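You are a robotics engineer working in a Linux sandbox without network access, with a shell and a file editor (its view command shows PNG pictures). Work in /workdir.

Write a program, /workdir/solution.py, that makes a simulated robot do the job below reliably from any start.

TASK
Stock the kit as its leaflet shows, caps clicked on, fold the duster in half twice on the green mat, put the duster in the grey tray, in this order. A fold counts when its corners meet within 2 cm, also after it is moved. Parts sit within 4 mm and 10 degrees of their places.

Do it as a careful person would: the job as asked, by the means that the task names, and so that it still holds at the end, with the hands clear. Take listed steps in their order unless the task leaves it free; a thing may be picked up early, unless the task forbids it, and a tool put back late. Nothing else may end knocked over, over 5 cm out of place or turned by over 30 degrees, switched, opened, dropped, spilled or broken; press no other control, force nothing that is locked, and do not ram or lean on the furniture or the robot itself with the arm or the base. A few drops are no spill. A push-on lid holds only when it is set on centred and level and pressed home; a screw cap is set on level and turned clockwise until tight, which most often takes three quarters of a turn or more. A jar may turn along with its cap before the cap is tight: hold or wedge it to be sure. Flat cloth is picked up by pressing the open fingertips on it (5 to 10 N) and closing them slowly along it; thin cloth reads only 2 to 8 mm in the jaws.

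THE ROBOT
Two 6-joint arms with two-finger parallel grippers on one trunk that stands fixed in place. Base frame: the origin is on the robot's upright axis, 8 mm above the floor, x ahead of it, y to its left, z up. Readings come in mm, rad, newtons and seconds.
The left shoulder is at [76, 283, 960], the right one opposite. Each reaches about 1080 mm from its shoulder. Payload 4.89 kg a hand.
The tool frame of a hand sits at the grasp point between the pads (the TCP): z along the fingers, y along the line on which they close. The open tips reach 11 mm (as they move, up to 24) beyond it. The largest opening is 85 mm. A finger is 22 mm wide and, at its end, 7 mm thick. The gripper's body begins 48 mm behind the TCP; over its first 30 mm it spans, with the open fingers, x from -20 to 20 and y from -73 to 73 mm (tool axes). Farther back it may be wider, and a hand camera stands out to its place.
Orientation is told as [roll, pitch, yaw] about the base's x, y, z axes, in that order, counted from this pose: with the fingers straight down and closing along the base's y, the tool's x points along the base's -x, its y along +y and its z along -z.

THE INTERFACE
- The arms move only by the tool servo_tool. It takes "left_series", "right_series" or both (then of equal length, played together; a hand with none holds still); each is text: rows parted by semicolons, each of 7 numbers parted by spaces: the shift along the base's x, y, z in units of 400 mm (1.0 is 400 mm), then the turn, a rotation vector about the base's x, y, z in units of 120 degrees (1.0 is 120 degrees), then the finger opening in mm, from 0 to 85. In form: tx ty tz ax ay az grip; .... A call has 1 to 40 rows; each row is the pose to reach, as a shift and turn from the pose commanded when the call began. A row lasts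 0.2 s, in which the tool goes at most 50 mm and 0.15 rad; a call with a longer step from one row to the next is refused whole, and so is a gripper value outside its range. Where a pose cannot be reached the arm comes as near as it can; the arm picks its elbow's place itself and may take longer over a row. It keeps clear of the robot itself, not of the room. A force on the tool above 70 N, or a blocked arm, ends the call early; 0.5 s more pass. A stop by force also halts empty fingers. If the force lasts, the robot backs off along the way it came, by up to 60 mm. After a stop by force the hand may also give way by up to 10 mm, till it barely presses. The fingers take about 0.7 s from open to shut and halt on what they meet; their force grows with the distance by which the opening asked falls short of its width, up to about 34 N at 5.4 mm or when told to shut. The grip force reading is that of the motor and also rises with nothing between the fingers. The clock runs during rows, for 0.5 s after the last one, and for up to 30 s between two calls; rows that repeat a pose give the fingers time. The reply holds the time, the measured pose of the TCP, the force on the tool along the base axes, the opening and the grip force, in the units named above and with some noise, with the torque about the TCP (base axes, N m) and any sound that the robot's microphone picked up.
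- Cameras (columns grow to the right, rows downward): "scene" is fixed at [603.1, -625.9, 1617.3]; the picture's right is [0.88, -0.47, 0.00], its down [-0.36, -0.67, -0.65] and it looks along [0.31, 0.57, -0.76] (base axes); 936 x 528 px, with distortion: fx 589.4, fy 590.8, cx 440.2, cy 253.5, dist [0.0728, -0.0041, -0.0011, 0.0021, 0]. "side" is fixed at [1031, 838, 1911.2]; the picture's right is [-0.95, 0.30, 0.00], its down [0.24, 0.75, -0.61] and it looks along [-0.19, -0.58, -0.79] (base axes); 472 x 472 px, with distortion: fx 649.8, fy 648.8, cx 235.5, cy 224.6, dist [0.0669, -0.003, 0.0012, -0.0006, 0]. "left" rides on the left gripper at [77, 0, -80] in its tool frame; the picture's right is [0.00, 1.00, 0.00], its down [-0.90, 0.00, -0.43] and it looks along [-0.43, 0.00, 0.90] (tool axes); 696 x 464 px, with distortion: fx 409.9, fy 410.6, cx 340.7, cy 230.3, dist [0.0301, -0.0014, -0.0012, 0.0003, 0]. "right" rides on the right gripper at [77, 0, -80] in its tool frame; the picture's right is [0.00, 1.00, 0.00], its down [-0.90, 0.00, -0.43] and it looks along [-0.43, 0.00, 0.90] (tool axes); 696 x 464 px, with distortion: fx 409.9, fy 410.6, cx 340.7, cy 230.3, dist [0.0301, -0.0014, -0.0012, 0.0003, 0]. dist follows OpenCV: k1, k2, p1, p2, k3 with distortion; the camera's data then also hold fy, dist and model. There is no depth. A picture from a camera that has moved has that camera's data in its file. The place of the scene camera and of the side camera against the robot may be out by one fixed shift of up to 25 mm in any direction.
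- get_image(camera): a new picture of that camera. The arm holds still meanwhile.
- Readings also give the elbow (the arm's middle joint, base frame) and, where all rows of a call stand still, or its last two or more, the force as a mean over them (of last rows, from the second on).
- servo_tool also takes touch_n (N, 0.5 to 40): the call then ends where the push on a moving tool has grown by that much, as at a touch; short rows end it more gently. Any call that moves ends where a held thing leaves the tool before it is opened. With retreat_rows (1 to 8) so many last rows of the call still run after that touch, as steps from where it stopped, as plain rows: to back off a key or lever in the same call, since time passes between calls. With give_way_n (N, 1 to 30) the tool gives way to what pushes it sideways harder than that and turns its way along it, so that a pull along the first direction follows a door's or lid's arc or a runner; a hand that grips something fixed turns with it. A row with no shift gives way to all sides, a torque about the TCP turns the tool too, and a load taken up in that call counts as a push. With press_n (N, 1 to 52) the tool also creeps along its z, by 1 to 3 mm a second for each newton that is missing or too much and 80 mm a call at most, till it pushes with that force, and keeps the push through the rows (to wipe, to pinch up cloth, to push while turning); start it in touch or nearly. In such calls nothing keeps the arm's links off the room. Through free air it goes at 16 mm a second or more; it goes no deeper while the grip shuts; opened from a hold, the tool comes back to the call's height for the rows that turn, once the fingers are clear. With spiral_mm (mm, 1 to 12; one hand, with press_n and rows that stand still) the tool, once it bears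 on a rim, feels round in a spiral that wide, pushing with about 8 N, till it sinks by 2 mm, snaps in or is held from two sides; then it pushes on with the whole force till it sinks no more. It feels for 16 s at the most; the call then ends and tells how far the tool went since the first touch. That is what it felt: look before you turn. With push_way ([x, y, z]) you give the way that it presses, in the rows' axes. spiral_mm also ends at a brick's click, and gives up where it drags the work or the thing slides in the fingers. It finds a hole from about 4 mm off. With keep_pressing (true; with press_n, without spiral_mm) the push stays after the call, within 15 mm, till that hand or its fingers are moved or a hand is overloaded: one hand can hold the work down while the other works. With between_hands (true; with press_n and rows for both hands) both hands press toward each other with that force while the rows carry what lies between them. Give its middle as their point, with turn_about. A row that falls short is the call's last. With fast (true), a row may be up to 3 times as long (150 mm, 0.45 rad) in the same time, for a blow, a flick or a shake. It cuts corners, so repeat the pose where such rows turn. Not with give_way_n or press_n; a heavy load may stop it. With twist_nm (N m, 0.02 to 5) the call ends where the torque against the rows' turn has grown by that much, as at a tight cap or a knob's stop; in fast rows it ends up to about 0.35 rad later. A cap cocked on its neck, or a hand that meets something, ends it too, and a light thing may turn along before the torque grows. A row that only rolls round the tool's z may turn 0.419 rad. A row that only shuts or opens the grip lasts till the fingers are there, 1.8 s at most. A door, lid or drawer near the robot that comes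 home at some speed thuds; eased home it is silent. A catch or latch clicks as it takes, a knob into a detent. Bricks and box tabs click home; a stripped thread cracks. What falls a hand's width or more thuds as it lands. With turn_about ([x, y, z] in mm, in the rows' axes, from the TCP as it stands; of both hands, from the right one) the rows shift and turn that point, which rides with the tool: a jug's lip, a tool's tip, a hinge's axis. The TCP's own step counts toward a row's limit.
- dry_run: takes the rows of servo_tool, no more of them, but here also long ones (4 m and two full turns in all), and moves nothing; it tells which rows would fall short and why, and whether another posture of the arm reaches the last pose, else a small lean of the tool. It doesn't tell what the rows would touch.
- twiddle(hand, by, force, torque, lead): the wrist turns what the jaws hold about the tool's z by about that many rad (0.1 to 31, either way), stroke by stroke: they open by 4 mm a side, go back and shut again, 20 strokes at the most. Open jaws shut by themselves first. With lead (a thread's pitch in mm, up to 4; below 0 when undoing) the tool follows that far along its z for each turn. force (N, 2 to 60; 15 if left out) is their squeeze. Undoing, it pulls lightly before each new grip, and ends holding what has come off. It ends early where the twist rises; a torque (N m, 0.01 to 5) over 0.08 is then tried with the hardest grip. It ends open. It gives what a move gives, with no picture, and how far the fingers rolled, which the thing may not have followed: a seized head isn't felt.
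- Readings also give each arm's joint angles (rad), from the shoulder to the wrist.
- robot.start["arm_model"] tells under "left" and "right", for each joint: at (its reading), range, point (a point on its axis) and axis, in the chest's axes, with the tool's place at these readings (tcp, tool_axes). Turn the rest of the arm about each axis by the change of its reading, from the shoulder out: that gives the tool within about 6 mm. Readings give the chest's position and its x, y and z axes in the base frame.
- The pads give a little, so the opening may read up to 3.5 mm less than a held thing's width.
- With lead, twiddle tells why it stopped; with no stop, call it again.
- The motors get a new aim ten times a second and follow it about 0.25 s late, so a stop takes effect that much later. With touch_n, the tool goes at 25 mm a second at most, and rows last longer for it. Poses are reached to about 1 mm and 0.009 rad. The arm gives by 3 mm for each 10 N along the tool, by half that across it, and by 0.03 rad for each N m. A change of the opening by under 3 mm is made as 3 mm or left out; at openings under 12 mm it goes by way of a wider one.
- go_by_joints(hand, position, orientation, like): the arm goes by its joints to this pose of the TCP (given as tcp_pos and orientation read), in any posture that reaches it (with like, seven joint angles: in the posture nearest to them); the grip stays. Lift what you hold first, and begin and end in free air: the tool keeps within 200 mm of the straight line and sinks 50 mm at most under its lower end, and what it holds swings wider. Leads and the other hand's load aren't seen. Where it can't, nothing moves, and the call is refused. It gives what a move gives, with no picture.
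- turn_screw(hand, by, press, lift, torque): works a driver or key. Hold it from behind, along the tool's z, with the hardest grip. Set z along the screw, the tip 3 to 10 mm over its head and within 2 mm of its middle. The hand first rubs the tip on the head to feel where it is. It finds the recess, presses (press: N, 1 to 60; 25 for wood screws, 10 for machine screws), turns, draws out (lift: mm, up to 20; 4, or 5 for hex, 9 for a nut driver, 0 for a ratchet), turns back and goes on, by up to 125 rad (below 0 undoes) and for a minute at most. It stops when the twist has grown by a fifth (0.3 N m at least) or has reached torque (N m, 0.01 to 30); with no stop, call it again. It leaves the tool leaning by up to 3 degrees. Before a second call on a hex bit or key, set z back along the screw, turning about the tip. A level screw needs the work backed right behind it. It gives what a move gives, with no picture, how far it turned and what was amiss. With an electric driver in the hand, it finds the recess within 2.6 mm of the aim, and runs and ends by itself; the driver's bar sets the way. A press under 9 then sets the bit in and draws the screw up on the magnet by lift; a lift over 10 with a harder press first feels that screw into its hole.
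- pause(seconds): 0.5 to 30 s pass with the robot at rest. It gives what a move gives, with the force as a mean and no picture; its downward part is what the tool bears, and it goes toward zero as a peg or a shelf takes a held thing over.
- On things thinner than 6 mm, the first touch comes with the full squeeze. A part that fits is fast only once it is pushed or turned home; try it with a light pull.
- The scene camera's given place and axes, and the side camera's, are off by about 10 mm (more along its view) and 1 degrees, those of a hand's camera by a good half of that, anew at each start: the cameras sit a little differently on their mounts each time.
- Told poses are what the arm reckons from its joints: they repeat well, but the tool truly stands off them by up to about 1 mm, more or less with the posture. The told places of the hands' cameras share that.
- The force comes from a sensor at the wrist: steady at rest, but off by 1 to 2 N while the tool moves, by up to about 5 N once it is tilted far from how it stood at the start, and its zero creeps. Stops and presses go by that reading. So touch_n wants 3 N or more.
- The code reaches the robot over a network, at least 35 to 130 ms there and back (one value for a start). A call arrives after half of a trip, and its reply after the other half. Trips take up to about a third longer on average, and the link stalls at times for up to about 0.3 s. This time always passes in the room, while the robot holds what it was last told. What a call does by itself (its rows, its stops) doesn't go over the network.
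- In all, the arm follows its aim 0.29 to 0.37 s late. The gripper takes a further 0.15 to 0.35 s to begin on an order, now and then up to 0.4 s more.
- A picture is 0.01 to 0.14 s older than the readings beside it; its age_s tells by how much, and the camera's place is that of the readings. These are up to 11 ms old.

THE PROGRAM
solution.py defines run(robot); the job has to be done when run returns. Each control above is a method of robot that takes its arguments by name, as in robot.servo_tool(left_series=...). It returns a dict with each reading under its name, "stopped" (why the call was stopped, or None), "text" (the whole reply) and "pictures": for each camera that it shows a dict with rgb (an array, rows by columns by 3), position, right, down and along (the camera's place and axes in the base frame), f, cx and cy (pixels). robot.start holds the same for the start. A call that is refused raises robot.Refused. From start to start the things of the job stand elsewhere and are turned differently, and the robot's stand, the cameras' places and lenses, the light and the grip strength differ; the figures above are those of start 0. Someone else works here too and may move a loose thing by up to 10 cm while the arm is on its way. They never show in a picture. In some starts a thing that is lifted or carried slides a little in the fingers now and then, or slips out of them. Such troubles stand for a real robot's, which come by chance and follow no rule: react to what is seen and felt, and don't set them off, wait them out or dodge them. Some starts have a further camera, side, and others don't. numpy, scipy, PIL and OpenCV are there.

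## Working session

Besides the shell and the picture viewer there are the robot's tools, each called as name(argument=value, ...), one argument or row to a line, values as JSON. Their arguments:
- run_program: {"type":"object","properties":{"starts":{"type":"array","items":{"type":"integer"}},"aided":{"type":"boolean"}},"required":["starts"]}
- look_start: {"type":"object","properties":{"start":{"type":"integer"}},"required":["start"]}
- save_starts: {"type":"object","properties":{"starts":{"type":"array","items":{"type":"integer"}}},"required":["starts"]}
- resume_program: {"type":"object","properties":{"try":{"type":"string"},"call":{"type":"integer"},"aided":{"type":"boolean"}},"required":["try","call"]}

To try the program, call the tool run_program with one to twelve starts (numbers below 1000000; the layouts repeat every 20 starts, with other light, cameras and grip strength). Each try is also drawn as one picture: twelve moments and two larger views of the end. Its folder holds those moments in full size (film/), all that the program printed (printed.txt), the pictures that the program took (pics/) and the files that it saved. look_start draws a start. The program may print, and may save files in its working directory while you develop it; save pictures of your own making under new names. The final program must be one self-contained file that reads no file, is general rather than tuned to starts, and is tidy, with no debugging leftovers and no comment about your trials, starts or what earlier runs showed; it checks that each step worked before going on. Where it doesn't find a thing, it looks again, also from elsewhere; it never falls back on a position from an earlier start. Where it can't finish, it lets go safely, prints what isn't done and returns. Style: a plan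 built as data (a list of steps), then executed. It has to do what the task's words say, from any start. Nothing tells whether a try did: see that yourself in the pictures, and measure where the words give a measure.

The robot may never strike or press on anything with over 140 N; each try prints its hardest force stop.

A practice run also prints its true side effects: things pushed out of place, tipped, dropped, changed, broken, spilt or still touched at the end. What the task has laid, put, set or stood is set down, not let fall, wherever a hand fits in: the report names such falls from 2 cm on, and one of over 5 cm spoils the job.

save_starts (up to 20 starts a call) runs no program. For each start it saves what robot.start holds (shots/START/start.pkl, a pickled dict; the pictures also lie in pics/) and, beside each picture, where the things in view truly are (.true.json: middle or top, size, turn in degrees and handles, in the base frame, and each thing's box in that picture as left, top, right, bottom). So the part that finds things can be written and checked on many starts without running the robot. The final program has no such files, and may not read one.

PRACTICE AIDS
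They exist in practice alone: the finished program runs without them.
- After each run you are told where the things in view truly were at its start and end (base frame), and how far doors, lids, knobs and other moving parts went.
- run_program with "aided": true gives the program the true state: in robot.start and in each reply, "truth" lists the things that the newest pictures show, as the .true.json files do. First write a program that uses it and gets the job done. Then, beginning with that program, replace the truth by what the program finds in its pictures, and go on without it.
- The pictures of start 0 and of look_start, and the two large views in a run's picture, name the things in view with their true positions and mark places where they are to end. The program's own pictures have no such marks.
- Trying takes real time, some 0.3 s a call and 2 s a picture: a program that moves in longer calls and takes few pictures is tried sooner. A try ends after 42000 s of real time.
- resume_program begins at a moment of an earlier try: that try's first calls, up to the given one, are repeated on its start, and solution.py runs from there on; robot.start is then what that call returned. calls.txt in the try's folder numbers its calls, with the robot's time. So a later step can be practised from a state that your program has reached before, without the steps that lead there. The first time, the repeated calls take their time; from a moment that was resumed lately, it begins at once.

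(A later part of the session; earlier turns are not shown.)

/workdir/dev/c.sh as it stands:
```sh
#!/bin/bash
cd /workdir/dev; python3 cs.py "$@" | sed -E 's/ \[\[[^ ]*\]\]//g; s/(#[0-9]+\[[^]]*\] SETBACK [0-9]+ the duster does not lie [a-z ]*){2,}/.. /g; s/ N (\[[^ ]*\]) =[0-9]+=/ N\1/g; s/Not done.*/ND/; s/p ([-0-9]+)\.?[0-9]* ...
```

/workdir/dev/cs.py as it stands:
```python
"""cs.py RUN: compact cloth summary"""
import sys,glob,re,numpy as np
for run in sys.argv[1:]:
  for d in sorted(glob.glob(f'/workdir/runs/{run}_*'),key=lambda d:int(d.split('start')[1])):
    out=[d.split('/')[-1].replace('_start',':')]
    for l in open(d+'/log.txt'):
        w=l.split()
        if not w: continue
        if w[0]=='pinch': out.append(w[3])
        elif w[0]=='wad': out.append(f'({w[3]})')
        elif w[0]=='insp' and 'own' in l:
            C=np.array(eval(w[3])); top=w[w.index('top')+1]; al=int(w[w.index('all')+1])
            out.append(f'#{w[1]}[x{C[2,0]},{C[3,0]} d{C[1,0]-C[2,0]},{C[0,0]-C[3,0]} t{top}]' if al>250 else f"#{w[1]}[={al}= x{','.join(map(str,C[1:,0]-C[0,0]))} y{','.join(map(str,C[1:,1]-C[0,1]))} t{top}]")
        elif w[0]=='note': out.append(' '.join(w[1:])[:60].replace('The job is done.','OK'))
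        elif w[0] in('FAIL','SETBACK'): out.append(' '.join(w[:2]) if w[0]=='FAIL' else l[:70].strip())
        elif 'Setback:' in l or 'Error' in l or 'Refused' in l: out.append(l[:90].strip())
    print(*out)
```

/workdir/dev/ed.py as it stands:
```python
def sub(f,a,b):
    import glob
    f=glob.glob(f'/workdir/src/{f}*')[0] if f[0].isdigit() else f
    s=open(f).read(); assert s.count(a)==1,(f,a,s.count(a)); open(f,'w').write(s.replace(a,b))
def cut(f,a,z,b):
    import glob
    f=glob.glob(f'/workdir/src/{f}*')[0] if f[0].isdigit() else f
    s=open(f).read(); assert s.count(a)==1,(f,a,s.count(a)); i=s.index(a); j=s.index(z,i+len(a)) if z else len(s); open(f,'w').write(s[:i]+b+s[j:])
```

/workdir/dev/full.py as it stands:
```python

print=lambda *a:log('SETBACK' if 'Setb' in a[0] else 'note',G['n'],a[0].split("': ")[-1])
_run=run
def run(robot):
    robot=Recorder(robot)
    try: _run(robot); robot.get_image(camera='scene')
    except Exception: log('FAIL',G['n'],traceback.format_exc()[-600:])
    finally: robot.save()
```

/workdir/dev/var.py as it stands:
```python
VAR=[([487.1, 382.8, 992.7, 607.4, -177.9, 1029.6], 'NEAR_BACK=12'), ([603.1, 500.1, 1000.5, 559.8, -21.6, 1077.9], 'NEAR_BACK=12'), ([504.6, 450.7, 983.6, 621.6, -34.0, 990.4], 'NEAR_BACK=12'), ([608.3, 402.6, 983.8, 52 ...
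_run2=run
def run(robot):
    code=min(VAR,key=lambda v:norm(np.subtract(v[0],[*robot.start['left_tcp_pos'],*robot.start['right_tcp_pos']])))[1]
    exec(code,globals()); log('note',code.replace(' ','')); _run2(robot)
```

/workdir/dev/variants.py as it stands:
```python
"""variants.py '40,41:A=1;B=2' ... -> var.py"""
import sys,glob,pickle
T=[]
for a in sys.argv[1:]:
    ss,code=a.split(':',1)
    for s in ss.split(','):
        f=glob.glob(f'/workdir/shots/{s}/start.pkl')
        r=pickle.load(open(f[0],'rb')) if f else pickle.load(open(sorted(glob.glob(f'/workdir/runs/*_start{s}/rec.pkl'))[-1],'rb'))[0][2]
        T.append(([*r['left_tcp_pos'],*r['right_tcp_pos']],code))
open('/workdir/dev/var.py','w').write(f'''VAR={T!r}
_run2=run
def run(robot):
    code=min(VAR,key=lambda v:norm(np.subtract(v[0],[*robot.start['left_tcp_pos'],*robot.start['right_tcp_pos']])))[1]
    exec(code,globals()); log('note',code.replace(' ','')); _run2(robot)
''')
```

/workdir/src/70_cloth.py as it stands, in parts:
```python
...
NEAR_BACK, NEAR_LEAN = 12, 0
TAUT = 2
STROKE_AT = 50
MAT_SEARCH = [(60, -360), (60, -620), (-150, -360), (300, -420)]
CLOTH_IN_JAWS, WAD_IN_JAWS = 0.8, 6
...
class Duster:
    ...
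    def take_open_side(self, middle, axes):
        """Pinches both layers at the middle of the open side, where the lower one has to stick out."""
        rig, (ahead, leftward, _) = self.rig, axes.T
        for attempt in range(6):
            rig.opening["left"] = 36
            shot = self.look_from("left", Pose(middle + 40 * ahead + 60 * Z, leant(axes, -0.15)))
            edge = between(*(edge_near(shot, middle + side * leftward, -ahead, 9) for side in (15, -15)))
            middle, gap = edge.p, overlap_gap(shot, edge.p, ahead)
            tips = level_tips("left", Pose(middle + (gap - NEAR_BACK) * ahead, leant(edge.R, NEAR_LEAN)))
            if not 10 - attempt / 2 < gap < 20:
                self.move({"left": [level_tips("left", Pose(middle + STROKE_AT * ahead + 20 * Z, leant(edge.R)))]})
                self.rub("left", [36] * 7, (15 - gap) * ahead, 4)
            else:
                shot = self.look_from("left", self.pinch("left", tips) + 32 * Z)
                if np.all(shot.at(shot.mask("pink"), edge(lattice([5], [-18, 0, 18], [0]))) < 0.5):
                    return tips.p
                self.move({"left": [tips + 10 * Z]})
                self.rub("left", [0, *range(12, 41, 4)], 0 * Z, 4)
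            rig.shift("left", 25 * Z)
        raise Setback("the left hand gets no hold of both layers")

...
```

run_program(
  starts=[40,41,52,53,112,43,46,58],
  aided=true,
)

```text
start 40: the program ran to its end; ended at 379 s after 218 calls; force stops 0; side effects: none; picture: runs/054_start40/film.png
truly, at the start (base frame, mm): contact cleaner bottle middle [766.0, 436.0, 775.0], turned -110.0 degrees; screen cleaner bottle middle [599.0, 446.0, 775.0], turned 166.0 degrees; swab tube middle [533.0, 359.0, 775.0], turned -170.0 degrees; soft brush middle [786.0, 356.0, 793.0], turned -92.0 degrees; brass brush middle [846.0, 354.0, 793.0], turned -92.0 degrees; contact pen middle [906.0, 352.0, 790.0], turned -92.0 degrees; bottle cap middle [528.0, 241.0, 744.0], turned 13.0 degrees; bottle cap middle [571.0, 516.0, 744.0], turned 161.0 degrees; bottle cap middle [637.0, 372.0, 744.0], turned 155.0 degrees; pen cap middle [583.0, 360.0, 744.0], turned -120.0 degrees; duster middle [753.0, -199.0, 737.0], its own corners [[556.0, -75.0, 737.0], [620.0, -396.0, 736.0], [946.0, -318.0, 736.0], [885.0, -23.0, 736.0]], 97% lying open; green mat top [753.0, -199.0, 735.0], turned -89.0 degrees; grey tray top [680.0, 159.0, 739.0], turned -89.0 degrees; small microphone middle [582.0, 572.0, 750.0], turned -92.0 degrees; small microphone middle [693.0, 575.0, 750.0], turned -87.0 degrees; spare battery pack middle [564.0, 692.0, 778.0], turned -89.0 degrees
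truly, at the end (base frame, mm): contact cleaner bottle middle [766.0, 436.0, 775.0], turned -110.0 degrees; screen cleaner bottle middle [599.0, 446.0, 775.0], turned 166.0 degrees; swab tube middle [533.0, 359.0, 775.0], turned -170.0 degrees; soft brush middle [786.0, 356.0, 793.0], turned -92.0 degrees; brass brush middle [846.0, 354.0, 793.0], turned -92.0 degrees; contact pen middle [906.0, 352.0, 790.0], turned -92.0 degrees; bottle cap middle [528.0, 241.0, 744.0], turned 13.0 degrees; bottle cap middle [571.0, 516.0, 744.0], turned 161.0 degrees; bottle cap middle [637.0, 372.0, 744.0], turned 155.0 degrees; pen cap middle [583.0, 360.0, 744.0], turned -120.0 degrees; duster middle [632.0, -164.0, 739.0], its own corners [[542.0, -43.0, 736.0], [517.0, -253.0, 736.0], [567.0, -338.0, 736.0], [558.0, -6.0, 736.0]], 49% lying open; green mat top [753.0, -199.0, 735.0], turned -89.0 degrees; grey tray top [680.0, 159.0, 739.0], turned -89.0 degrees; spare battery pack middle [564.0, 692.0, 778.0], turned -89.0 degrees; small microphone middle [582.0, 572.0, 750.0], turned -92.0 degrees; spare battery pack middle [616.0, 693.0, 778.0], turned -89.0 degrees

start 41: the program ran to its end; ended at 461 s after 263 calls; force stops 0; side effects: none; picture: runs/054_start41/film.png
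truly, at the start (base frame, mm): contact cleaner bottle middle [485.0, 470.0, 776.0], turned 19.0 degrees; screen cleaner bottle middle [426.0, 365.0, 776.0], turned 105.0 degrees; swab tube middle [719.0, 436.0, 776.0], turned 166.0 degrees; soft brush middle [657.0, 338.0, 794.0], turned -74.0 degrees; brass brush middle [715.0, 355.0, 794.0], turned -74.0 degrees; contact pen middle [773.0, 372.0, 791.0], turned -74.0 degrees; bottle cap middle [758.0, 480.0, 745.0], turned -77.0 degrees; bottle cap middle [663.0, 447.0, 745.0], turned 92.0 degrees; bottle cap middle [477.0, 319.0, 745.0], turned 87.0 degrees; pen cap middle [581.0, 407.0, 745.0], turned 158.0 degrees; duster middle [745.0, -162.0, 738.0], its own corners [[536.0, -59.0, 738.0], [633.0, -371.0, 737.0], [950.0, -260.0, 737.0], [858.0, 28.0, 737.0]], 96% lying open; green mat top [731.0, -179.0, 736.0], turned -83.0 degrees; grey tray top [621.0, 170.0, 740.0], turned -83.0 degrees; small microphone middle [590.0, 585.0, 751.0], turned -81.0 degrees; small microphone middle [479.0, 570.0, 751.0], turned -86.0 degrees; small microphone middle [701.0, 599.0, 751.0], turned -79.0 degrees
truly, at the end (base frame, mm): contact cleaner bottle middle [485.0, 470.0, 776.0], turned 19.0 degrees; screen cleaner bottle middle [426.0, 365.0, 776.0], turned 105.0 degrees; swab tube middle [719.0, 436.0, 776.0], turned 166.0 degrees; soft brush middle [657.0, 338.0, 794.0], turned -74.0 degrees; brass brush middle [715.0, 355.0, 794.0], turned -74.0 degrees; contact pen middle [773.0, 372.0, 791.0], turned -74.0 degrees; bottle cap middle [758.0, 480.0, 745.0], turned -77.0 degrees; bottle cap middle [663.0, 447.0, 745.0], turned 92.0 degrees; bottle cap middle [477.0, 319.0, 745.0], turned 87.0 degrees; pen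 cap middle [581.0, 407.0, 745.0], turned 158.0 degrees; duster middle [602.0, -157.0, 740.0], its own corners [[496.0, -46.0, 739.0], [495.0, -259.0, 737.0], [553.0, -337.0, 737.0], [518.0, -8.0, 738.0]], 50% lying open; green mat top [731.0, -179.0, 736.0], turned -83.0 degrees; grey tray top [621.0, 170.0, 740.0], turned -83.0 degrees; small microphone middle [479.0, 570.0, 751.0], turned -86.0 degrees; spare battery pack middle [448.0, 687.0, 779.0], turned -83.0 degrees; spare battery pack middle [500.0, 694.0, 779.0], turned -83.0 degrees

start 52: the program ran to its end; ended at 520 s after 287 calls; force stops 0; side effects: none; picture: runs/054_start52/film.png
truly, at the start (base frame, mm): contact cleaner bottle middle [540.0, 505.0, 774.0], turned -143.0 degrees; screen cleaner bottle middle [668.0, 554.0, 774.0], turned 175.0 degrees; swab tube middle [608.0, 555.0, 774.0], turned 59.0 degrees; soft brush middle [689.0, 410.0, 792.0], turned -78.0 degrees; brass brush middle [748.0, 422.0, 792.0], turned -78.0 degrees; contact pen middle [806.0, 434.0, 789.0], turned -78.0 degrees; bottle cap middle [484.0, 244.0, 743.0], turned -153.0 degrees; bottle cap middle [577.0, 452.0, 743.0], turned 100.0 degrees; bottle cap middle [524.0, 413.0, 743.0], turned 31.0 degrees; pen cap middle [629.0, 452.0, 743.0], turned -89.0 degrees; duster middle [776.0, -107.0, 737.0], its own corners [[565.0, -7.0, 736.0], [668.0, -318.0, 736.0], [982.0, -201.0, 736.0], [886.0, 85.0, 736.0]], 97% lying open; green mat top [779.0, -134.0, 735.0], turned -80.0 degrees; grey tray top [652.0, 209.0, 738.0], turned -80.0 degrees; small microphone middle [491.0, 602.0, 749.0], turned -83.0 degrees; small microphone middle [601.0, 622.0, 749.0], turned -78.0 degrees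; brush holder middle [748.0, 422.0, 748.0], turned -78.0 degrees
truly, at the end (base frame, mm): contact cleaner bottle middle [540.0, 505.0, 774.0], turned -143.0 degrees; screen cleaner bottle middle [668.0, 554.0, 774.0], turned 175.0 degrees; swab tube middle [608.0, 555.0, 774.0], turned 59.0 degrees; soft brush middle [689.0, 410.0, 792.0], turned -78.0 degrees; brass brush middle [748.0, 422.0, 792.0], turned -78.0 degrees; contact pen middle [806.0, 434.0, 789.0], turned -78.0 degrees; bottle cap middle [484.0, 244.0, 743.0], turned -153.0 degrees; bottle cap middle [577.0, 452.0, 743.0], turned 100.0 degrees; bottle cap middle [524.0, 413.0, 743.0], turned 31.0 degrees; pen cap middle [629.0, 452.0, 743.0], turned -89.0 degrees; duster middle [641.0, -128.0, 739.0], its own corners [[512.0, -65.0, 736.0], [553.0, -242.0, 735.0], [607.0, -300.0, 736.0], [550.0, 25.0, 736.0]], 49% lying open; green mat top [779.0, -134.0, 735.0], turned -80.0 degrees; grey tray top [652.0, 209.0, 738.0], turned -80.0 degrees; small microphone middle [491.0, 602.0, 749.0], turned -83.0 degrees; spare battery pack middle [455.0, 718.0, 777.0], turned -80.0 degrees; spare battery pack middle [506.0, 727.0, 777.0], turned -80.0 degrees

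start 53: the program ran to its end; ended at 306 s after 158 calls; force stops 0; side effects: none; picture: runs/054_start53/film.png
truly, at the start (base frame, mm): contact cleaner bottle middle [957.0, 414.0, 767.0], turned 115.0 degrees; screen cleaner bottle middle [807.0, 367.0, 767.0], turned -23.0 degrees; swab tube middle [1098.0, 319.0, 767.0], turned -154.0 degrees; soft brush middle [945.0, 252.0, 785.0], turned -97.0 degrees; brass brush middle [1004.0, 245.0, 785.0], turned -97.0 degrees; contact pen middle [1064.0, 237.0, 782.0], turned -97.0 degrees; bottle cap middle [914.0, 328.0, 736.0], turned 20.0 degrees; bottle cap middle [781.0, 437.0, 736.0], turned 105.0 degrees; bottle cap middle [789.0, 284.0, 736.0], turned -23.0 degrees; pen cap middle [1016.0, 309.0, 736.0], turned -173.0 degrees; duster middle [845.0, -266.0, 729.0], its own corners [[677.0, -105.0, 729.0], [675.0, -432.0, 728.0], [1011.0, -421.0, 728.0], [1010.0, -119.0, 728.0]], 97% lying open; green mat top [846.0, -266.0, 727.0], turned -100.0 degrees; grey tray top [846.0, 100.0, 731.0], turned -100.0 degrees; small microphone middle [831.0, 525.0, 742.0], turned -103.0 degrees; spare battery pack middle [837.0, 645.0, 770.0], turned -100.0 degrees; spare battery pack middle [889.0, 636.0, 770.0], turned -100.0 degrees
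truly, at the end (base frame, mm): contact cleaner bottle middle [957.0, 414.0, 767.0], turned 115.0 degrees; screen cleaner bottle middle [807.0, 367.0, 767.0], turned -23.0 degrees; swab tube middle [1098.0, 319.0, 767.0], turned -154.0 degrees; soft brush middle [945.0, 252.0, 785.0], turned -97.0 degrees; brass brush middle [1004.0, 245.0, 785.0], turned -97.0 degrees; contact pen middle [1064.0, 237.0, 782.0], turned -97.0 degrees; bottle cap middle [914.0, 328.0, 736.0], turned 20.0 degrees; bottle cap middle [781.0, 437.0, 736.0], turned 105.0 degrees; bottle cap middle [789.0, 284.0, 736.0], turned -23.0 degrees; pen cap middle [1016.0, 309.0, 736.0], turned -173.0 degrees; duster middle [712.0, -207.0, 732.0], its own corners [[670.0, -51.0, 730.0], [594.0, -298.0, 728.0], [601.0, -334.0, 728.0], [643.0, -69.0, 728.0]], 45% lying open; green mat top [846.0, -266.0, 727.0], turned -100.0 degrees; grey tray top [846.0, 100.0, 731.0], turned -100.0 degrees

start 112: the program ran to its end; ended at 330 s after 165 calls; force stops 0; side effects: none; picture: runs/054_start112/film.png
truly, at the start (base frame, mm): contact cleaner bottle middle [540.0, 505.0, 772.0], turned -143.0 degrees; screen cleaner bottle middle [668.0, 554.0, 772.0], turned 175.0 degrees; swab tube middle [608.0, 555.0, 772.0], turned 59.0 degrees; soft brush middle [689.0, 410.0, 790.0], turned -78.0 degrees; brass brush middle [748.0, 422.0, 790.0], turned -78.0 degrees; contact pen middle [806.0, 434.0, 787.0], turned -78.0 degrees; bottle cap middle [484.0, 244.0, 741.0], turned -153.0 degrees; bottle cap middle [577.0, 452.0, 741.0], turned 100.0 degrees; bottle cap middle [524.0, 413.0, 741.0], turned 31.0 degrees; pen cap middle [629.0, 452.0, 741.0], turned -89.0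 degrees; duster middle [776.0, -107.0, 735.0], its own corners [[565.0, -7.0, 734.0], [668.0, -318.0, 734.0], [982.0, -201.0, 734.0], [886.0, 85.0, 734.0]], 97% lying open; green mat top [779.0, -134.0, 733.0], turned -80.0 degrees; grey tray top [652.0, 209.0, 736.0], turned -80.0 degrees; small microphone middle [491.0, 602.0, 747.0], turned -83.0 degrees; small microphone middle [601.0, 622.0, 747.0], turned -78.0 degrees; brush holder middle [748.0, 422.0, 746.0], turned -78.0 degrees
truly, at the end (base frame, mm): contact cleaner bottle middle [540.0, 505.0, 772.0], turned -143.0 degrees; screen cleaner bottle middle [668.0, 554.0, 772.0], turned 175.0 degrees; swab tube middle [608.0, 555.0, 772.0], turned 59.0 degrees; soft brush middle [689.0, 410.0, 790.0], turned -78.0 degrees; brass brush middle [748.0, 422.0, 790.0], turned -78.0 degrees; contact pen middle [806.0, 434.0, 787.0], turned -78.0 degrees; bottle cap middle [484.0, 244.0, 741.0], turned -153.0 degrees; bottle cap middle [577.0, 452.0, 741.0], turned 100.0 degrees; bottle cap middle [524.0, 413.0, 741.0], turned 31.0 degrees; pen cap middle [629.0, 452.0, 741.0], turned -89.0 degrees; duster middle [648.0, 195.0, 740.0], its own corners [[595.0, 100.0, 737.0], [575.0, 109.0, 737.0], [611.0, 89.0, 740.0], [608.0, 89.0, 737.0]], 28% lying open; green mat top [779.0, -134.0, 733.0], turned -80.0 degrees; grey tray top [652.0, 209.0, 736.0], turned -80.0 degrees; small microphone middle [491.0, 602.0, 747.0], turned -83.0 degrees; spare battery pack middle [455.0, 718.0, 775.0], turned -80.0 degrees; spare battery pack middle [506.0, 727.0, 775.0], turned -80.0 degrees

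start 43: the program ran to its end; ended at 486 s after 249 calls; force stops 0; side effects: none; picture: runs/054_start43/film.png
truly, at the start (base frame, mm): contact cleaner bottle middle [672.0, 282.0, 769.0], turned -55.0 degrees; screen cleaner bottle middle [850.0, 323.0, 769.0], turned 22.0 degrees; swab tube middle [835.0, 204.0, 769.0], turned -166.0 degrees; soft brush middle [767.0, 159.0, 787.0], turned -101.0 degrees; brass brush middle [826.0, 148.0, 787.0], turned -101.0 degrees; contact pen middle [885.0, 136.0, 784.0], turned -101.0 degrees; bottle cap middle [530.0, 245.0, 738.0], turned -75.0 degrees; bottle cap middle [705.0, 203.0, 738.0], turned -37.0 degrees; bottle cap middle [719.0, 327.0, 738.0], turned 9.0 degrees; pen cap middle [578.0, 196.0, 738.0], turned 5.0 degrees; duster middle [636.0, -323.0, 731.0], its own corners [[477.0, -153.0, 731.0], [457.0, -480.0, 730.0], [793.0, -487.0, 730.0], [808.0, -186.0, 730.0]], 96% lying open; green mat top [628.0, -344.0, 729.0], turned -102.0 degrees; grey tray top [636.0, 22.0, 733.0], turned -102.0 degrees; small microphone middle [632.0, 447.0, 744.0], turned -105.0 degrees; small microphone middle [741.0, 424.0, 744.0], turned -100.0 degrees; tall battery pack middle [793.0, 536.0, 791.0], turned -102.0 degrees
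truly, at the end (base frame, mm): contact cleaner bottle middle [672.0, 282.0, 769.0], turned -55.0 degrees; screen cleaner bottle middle [850.0, 323.0, 769.0], turned 22.0 degrees; swab tube middle [835.0, 204.0, 769.0], turned -166.0 degrees; soft brush middle [767.0, 159.0, 787.0], turned -101.0 degrees; brass brush middle [826.0, 148.0, 787.0], turned -101.0 degrees; contact pen middle [885.0, 136.0, 784.0], turned -101.0 degrees; bottle cap middle [530.0, 245.0, 738.0], turned -75.0 degrees; bottle cap middle [705.0, 203.0, 738.0], turned -37.0 degrees; bottle cap middle [719.0, 327.0, 738.0], turned 9.0 degrees; pen cap middle [578.0, 196.0, 738.0], turned 5.0 degrees; duster middle [630.0, 3.0, 737.0], its own corners [[540.0, -63.0, 734.0], [539.0, -60.0, 735.0], [566.0, -81.0, 752.0], [564.0, -81.0, 747.0]], 27% lying open; green mat top [628.0, -344.0, 729.0], turned -102.0 degrees; grey tray top [636.0, 22.0, 733.0], turned -102.0 degrees; spare battery pack middle [641.0, 567.0, 772.0], turned -102.0 degrees; spare battery pack middle [692.0, 557.0, 772.0], turned -102.0 degrees; small microphone middle [632.0, 447.0, 744.0], turned -105.0 degrees

start 46: the program ran to its end; ended at 612 s after 334 calls; force stops 0; side effects: none; picture: runs/054_start46/film.png
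truly, at the start (base frame, mm): contact cleaner bottle middle [641.0, 326.0, 766.0], turned -43.0 degrees; screen cleaner bottle middle [755.0, 289.0, 766.0], turned -76.0 degrees; swab tube middle [749.0, 376.0, 766.0], turned -179.0 degrees; soft brush middle [843.0, 299.0, 784.0], turned -73.0 degrees; brass brush middle [901.0, 317.0, 784.0], turned -73.0 degrees; contact pen middle [958.0, 334.0, 781.0], turned -73.0 degrees; bottle cap middle [829.0, 400.0, 735.0], turned 137.0 degrees; bottle cap middle [662.0, 379.0, 735.0], turned -166.0 degrees; bottle cap middle [656.0, 260.0, 735.0], turned -113.0 degrees; pen cap middle [926.0, 440.0, 735.0], turned -152.0 degrees; duster middle [834.0, -237.0, 728.0], its own corners [[635.0, -114.0, 728.0], [703.0, -435.0, 727.0], [1028.0, -353.0, 727.0], [964.0, -59.0, 727.0]], 96% lying open; green mat top [831.0, -250.0, 726.0], turned -87.0 degrees; grey tray top [747.0, 106.0, 730.0], turned -87.0 degrees; small microphone middle [636.0, 516.0, 740.0], turned -90.0 degrees; spare battery pack middle [614.0, 635.0, 769.0], turned -87.0 degrees; spare battery pack middle [666.0, 638.0, 769.0], turned -87.0 degrees
truly, at the end (base frame, mm): contact cleaner bottle middle [641.0, 326.0, 766.0], turned -43.0 degrees; screen cleaner bottle middle [755.0, 289.0, 766.0], turned -76.0 degrees; swab tube middle [749.0, 376.0, 766.0], turned -179.0 degrees; soft brush middle [843.0, 299.0, 784.0], turned -73.0 degrees; brass brush middle [901.0, 317.0, 784.0], turned -73.0 degrees; contact pen middle [958.0, 334.0, 781.0], turned -73.0 degrees; bottle cap middle [829.0, 400.0, 735.0], turned 137.0 degrees; bottle cap middle [662.0, 379.0, 735.0], turned -166.0 degrees; bottle cap middle [656.0, 260.0, 735.0], turned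 -113.0 degrees; pen cap middle [926.0, 440.0, 735.0], turned -152.0 degrees; duster middle [742.0, 106.0, 736.0], its own corners [[659.0, 30.0, 730.0], [658.0, 43.0, 732.0], [698.0, -3.0, 732.0], [700.0, 4.0, 730.0]], 27% lying open; green mat top [831.0, -250.0, 726.0], turned -87.0 degrees; grey tray top [747.0, 106.0, 730.0], turned -87.0 degrees; spare battery pack middle [614.0, 635.0, 769.0], turned -87.0 degrees; small microphone middle [636.0, 516.0, 740.0], turned -90.0 degrees; spare battery pack middle [666.0, 638.0, 769.0], turned -87.0 degrees

start 58: the program ran to its end; ended at 276 s after 140 calls; force stops 0; side effects: none; picture: runs/054_start58/film.png
truly, at the start (base frame, mm): contact cleaner bottle middle [480.0, 579.0, 784.0], turned 156.0 degrees; screen cleaner bottle middle [450.0, 515.0, 784.0], turned 2.0 degrees; swab tube middle [609.0, 620.0, 784.0], turned -115.0 degrees; soft brush middle [535.0, 520.0, 802.0], turned -93.0 degrees; brass brush middle [595.0, 517.0, 802.0], turned -93.0 degrees; contact pen middle [655.0, 514.0, 799.0], turned -93.0 degrees; bottle cap middle [356.0, 443.0, 753.0], turned 29.0 degrees; bottle cap middle [484.0, 642.0, 753.0], turned -59.0 degrees; bottle cap middle [719.0, 585.0, 753.0], turned 129.0 degrees; pen cap middle [746.0, 482.0, 753.0], turned 56.0 degrees; duster middle [649.0, -12.0, 746.0], its own corners [[436.0, 83.0, 746.0], [546.0, -226.0, 745.0], [858.0, -101.0, 745.0], [755.0, 182.0, 745.0]], 96% lying open; green mat top [645.0, -25.0, 744.0], turned -81.0 degrees; grey tray top [522.0, 319.0, 748.0], turned -81.0 degrees; brush holder middle [595.0, 517.0, 758.0], turned -93.0 degrees; small microphone middle [365.0, 714.0, 759.0], turned -84.0 degrees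; small microphone middle [476.0, 732.0, 759.0], turned -79.0 degrees
truly, at the end (base frame, mm): contact cleaner bottle middle [480.0, 579.0, 784.0], turned 156.0 degrees; screen cleaner bottle middle [450.0, 515.0, 784.0], turned 2.0 degrees; swab tube middle [609.0, 620.0, 784.0], turned -115.0 degrees; soft brush middle [535.0, 520.0, 802.0], turned -93.0 degrees; brass brush middle [595.0, 517.0, 802.0], turned -93.0 degrees; contact pen middle [655.0, 514.0, 799.0], turned -93.0 degrees; bottle cap middle [356.0, 443.0, 753.0], turned 29.0 degrees; bottle cap middle [484.0, 642.0, 753.0], turned -59.0 degrees; bottle cap middle [719.0, 585.0, 753.0], turned 129.0 degrees; pen cap middle [746.0, 482.0, 753.0], turned 56.0 degrees; duster middle [535.0, 291.0, 755.0], its own corners [[457.0, 204.0, 749.0], [457.0, 207.0, 751.0], [498.0, 189.0, 777.0], [533.0, 185.0, 780.0]], 29% lying open; green mat top [645.0, -25.0, 744.0], turned -81.0 degrees; grey tray top [522.0, 319.0, 748.0], turned -81.0 degrees; brush holder middle [595.0, 517.0, 758.0], turned -93.0 degrees; small microphone middle [476.0, 732.0, 759.0], turned -79.0 degrees; small microphone middle [365.0, 714.0, 759.0], turned -84.0 degrees
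```

```bash
cd /workdir/dev && ./c.sh 054
```

```text
054:40 NEAR_BACK=12 2.3 2.0 #54[x-190,-190 d-11,-8 t14] p-1 p10 1.2 p6 p17 4.1 p-1 p20 SETBACK 119 the left hand gets no hold of both layers #128[x-189,-190 d-35,-19 t27] p18 1.7 p19 1.7 p19 2.9 p19 2.0 p4 p6 SETBACK 195 the left hand gets no hold of both layers .. 217 ND
054:41 NEAR_BACK=12 2.9 2.9 #54[x-194,-187 d-8,-8 t10] p-1 p14 1.4 p9 2.2 p6 p10 1.4 p10 2.5 SETBACK 121 the left hand gets no hold of both layers #130[x-194,-187 d-33,-30 t29] p10 2.5 p6 p6 p6 p10 1.1 p6 SETBACK 185 the left hand gets no hold of both layers #194[x-194,-187 d-33,-29 t28] p10 1.4 p8 p8 p7 p9 1.1 p4 SETBACK 249 the left hand gets no hold of both layers #258[x-194,-187 d-48,-27 t27] SETBACK 258 the duster does not lie folded in half 262 ND
054:43 NEAR_BACK=6;NEAR_LEAN=0.1 2.9 2.9 #54[x-195,-193 d-7,-8 t10] p-1 p12 2.9 p10 2.3 p8 p11 1.6 p9 2.1 SETBACK 121 the left hand gets no hold of both layers #130[x-195,-197 d-23,-25 t22] p8 p12 3.1 p8 p12 1.6 p12 2.3 p8 3.9 4.4 #212[=44= x-9,20,20 y4,-29,-26 t24] N[-34,28] 2.3 3.6 #243[=38= x-1,29,27 y3,-12,-13 t31] N[-26,16] 248 OK
054:46 NEAR_BACK=6;NEAR_LEAN=0.1 2.4 1.9 #54[x-188,-193 d-11,-9 t14] p-1 p10 1.6 p8 p11 1.9 p8 2.9 p6 SETBACK 115 the left hand gets no hold of both layers #124[x-187,-193 d-17,-18 t19] p12 (6.8) 2.4 p9 p12 1.6 p16 4.0 p14 3.6 p13 1.9 SETBACK 200 the left hand gets no hold of both layers #209[x-200,-195 d-15,-27 t23] p13 4.8 p12 5.2 p9 3.6 p6 p15 4.0 p11 4.8 1.9 #297[=48= x-8,16,26 y1,-40,-33 t26] N[-25,40] 4.0 (6.5) 6.5 #328[=61= x0,37,40 y13,-35,-28 t30] N[-29,41] 333 OK
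054:52 NEAR_BACK=12 2.7 2.7 #54[x-197,-195 d-7,-9 t12] p-1 p14 1.5 p13 2.4 p8 p10 2.7 p7 SETBACK 115 the left hand gets no hold of both layers #124[x-197,-195 d-14,-21 t19] p13 (7.7) 2.4 p7 p10 2.7 p8 p11 2.0 p10 2.0 SETBACK 194 the left hand gets no hold of both layers #203[x-197,-196 d-31,-45 t31] p6 p10 2.0 p10 2.0 p8 2.7 p7 p13 (6.8) 2.4 SETBACK 273 the left hand gets no hold of both layers #282[x-197,-196 d-43,-53 t33] SETBACK 282 the duster does not lie folded in half 286 ND
054:53 NEAR_BACK=12 2.4 2.7 #54[x-193,-211 d-6,27 t22] p12 (7.5) (6.5) 2.7 p8 p8 p8 p8 4.1 p12 4.1 SETBACK 126 the left hand gets no hold of both layers .. 157 ND
054:58 NEAR_BACK=6;NEAR_LEAN=0.1 2.4 2.8 #54[x-193,-192 d-6,-10 t13] p-1 p13 1.6 p14 1.6 (7.2) 7.2 #103[=63= x-4,29,60 y2,-37,5 t33] N[-39,38] 2.4 2.4 #134[=84= x0,38,72 y3,-22,-31 t37] N[-42,32] 139 OK
054:112 NEAR_BACK=6;NEAR_LEAN=0.1 2.6 2.6 #54[x-191,-192 d-12,-8 t14] p-1 p11 1.7 p9 p13 1.3 p13 4.3 4.3 #128[=36= x-14,8,8 y6,-23,-19 t24] N[-27,25] 3.3 3.6 #159[=41= x-18,14,11 y12,-14,-13 t27] N[-24,29] 164 OK
```

```bash
cd /workdir/dev && rm -f /tmp/m.png; cat zoom.py | head -3; python3 zoom.py 4 420 180,200,520,464 054:40:62-72 054:41:62-72 054:52:62-72 054:43:66-72 054:58:66-72 052:52:66-72 052:48:66-72 052:41:66-72 052:55:66-72
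```

```text
"""zoom.py COLS WIDTH x0,y0,x1,y1 RUN:START:a-b ..."""
import sys; from replay import *
ims=[];labs=[]; x0,y0,x1,y1=map(int,sys.argv[3].split(','))
```

View /tmp/m.png

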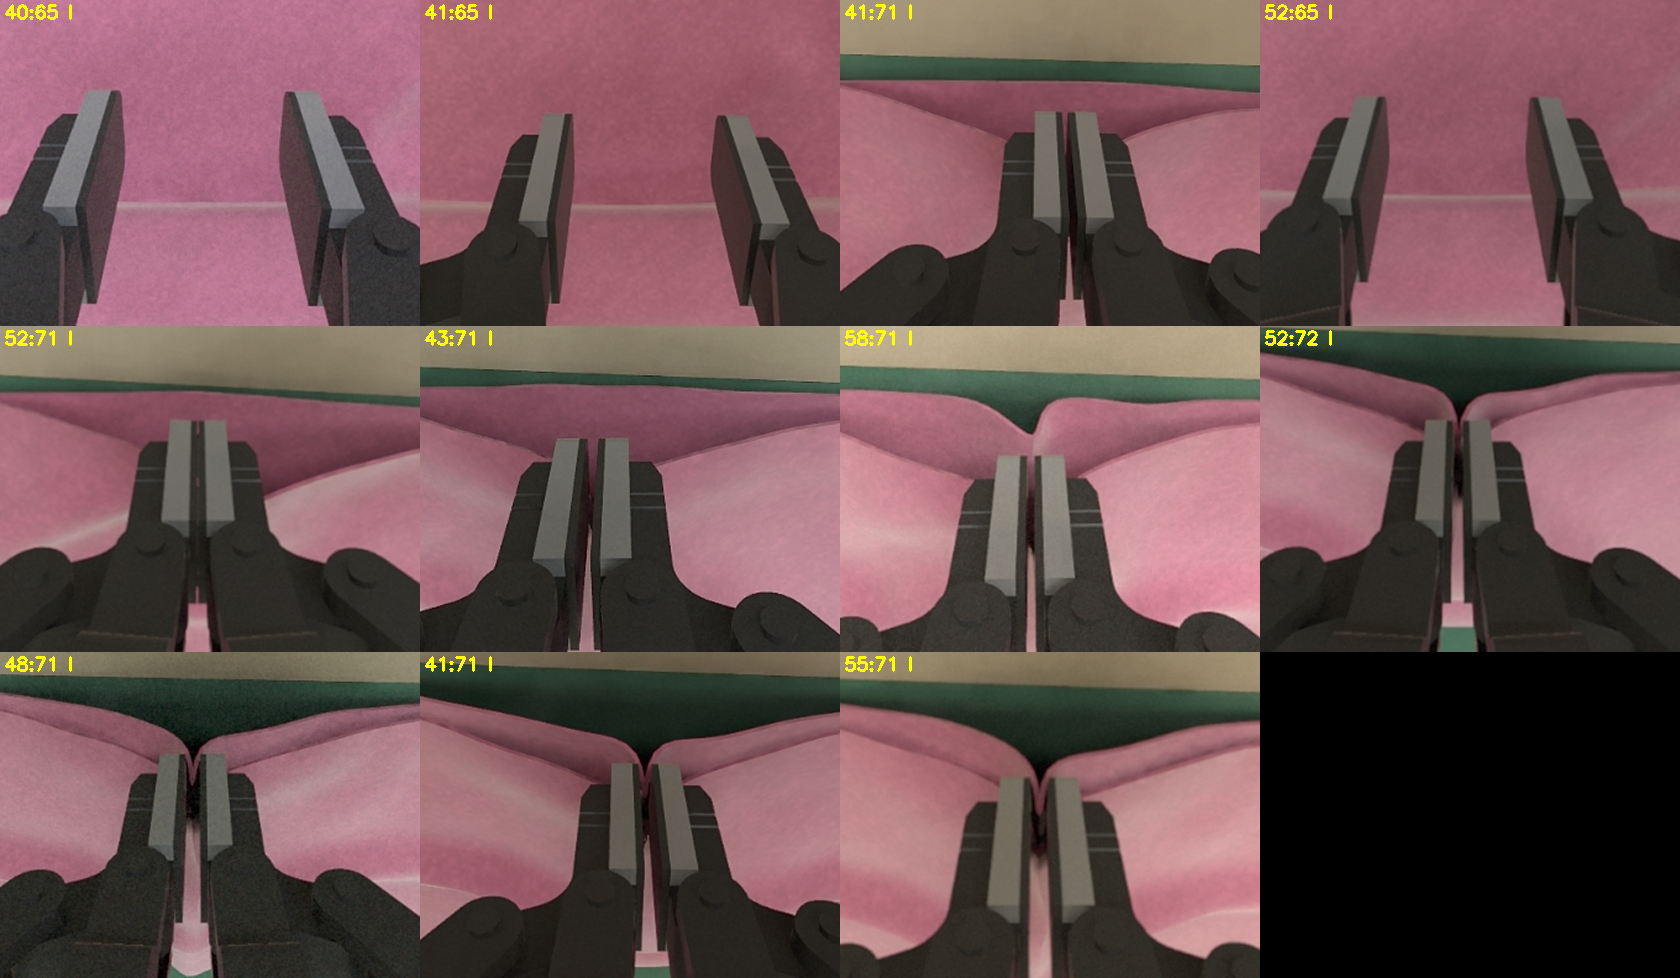

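```bash
cd /workdir/dev && python3 - <<'E'
from ed import *
sub('70','''(15 - gap) * ahead, 4)''','''(GAP_AIM - gap) * ahead, 4)''')
sub('70','''if not 10 - attempt / 2 < gap < 20:''','''if not GAP_MIN - attempt / 2 < gap < 24:''')
sub('70','''for attempt in range(6):''','''for attempt in range(3):''')
sub('70','TAUT = 2\n','TAUT = 2\nGAP_AIM, GAP_MIN = 15, 10\n')
E
echo 'LEAFLET=[]; TRIES=1' > c1.py
python3 variants.py '40,41,52:NEAR_BACK=17' '43,46,58:NEAR_BACK=18;GAP_AIM=20;GAP_MIN=14' && ./b.sh c_common.py full.py c1.py var.py
```

```text
1694 solution.py
```

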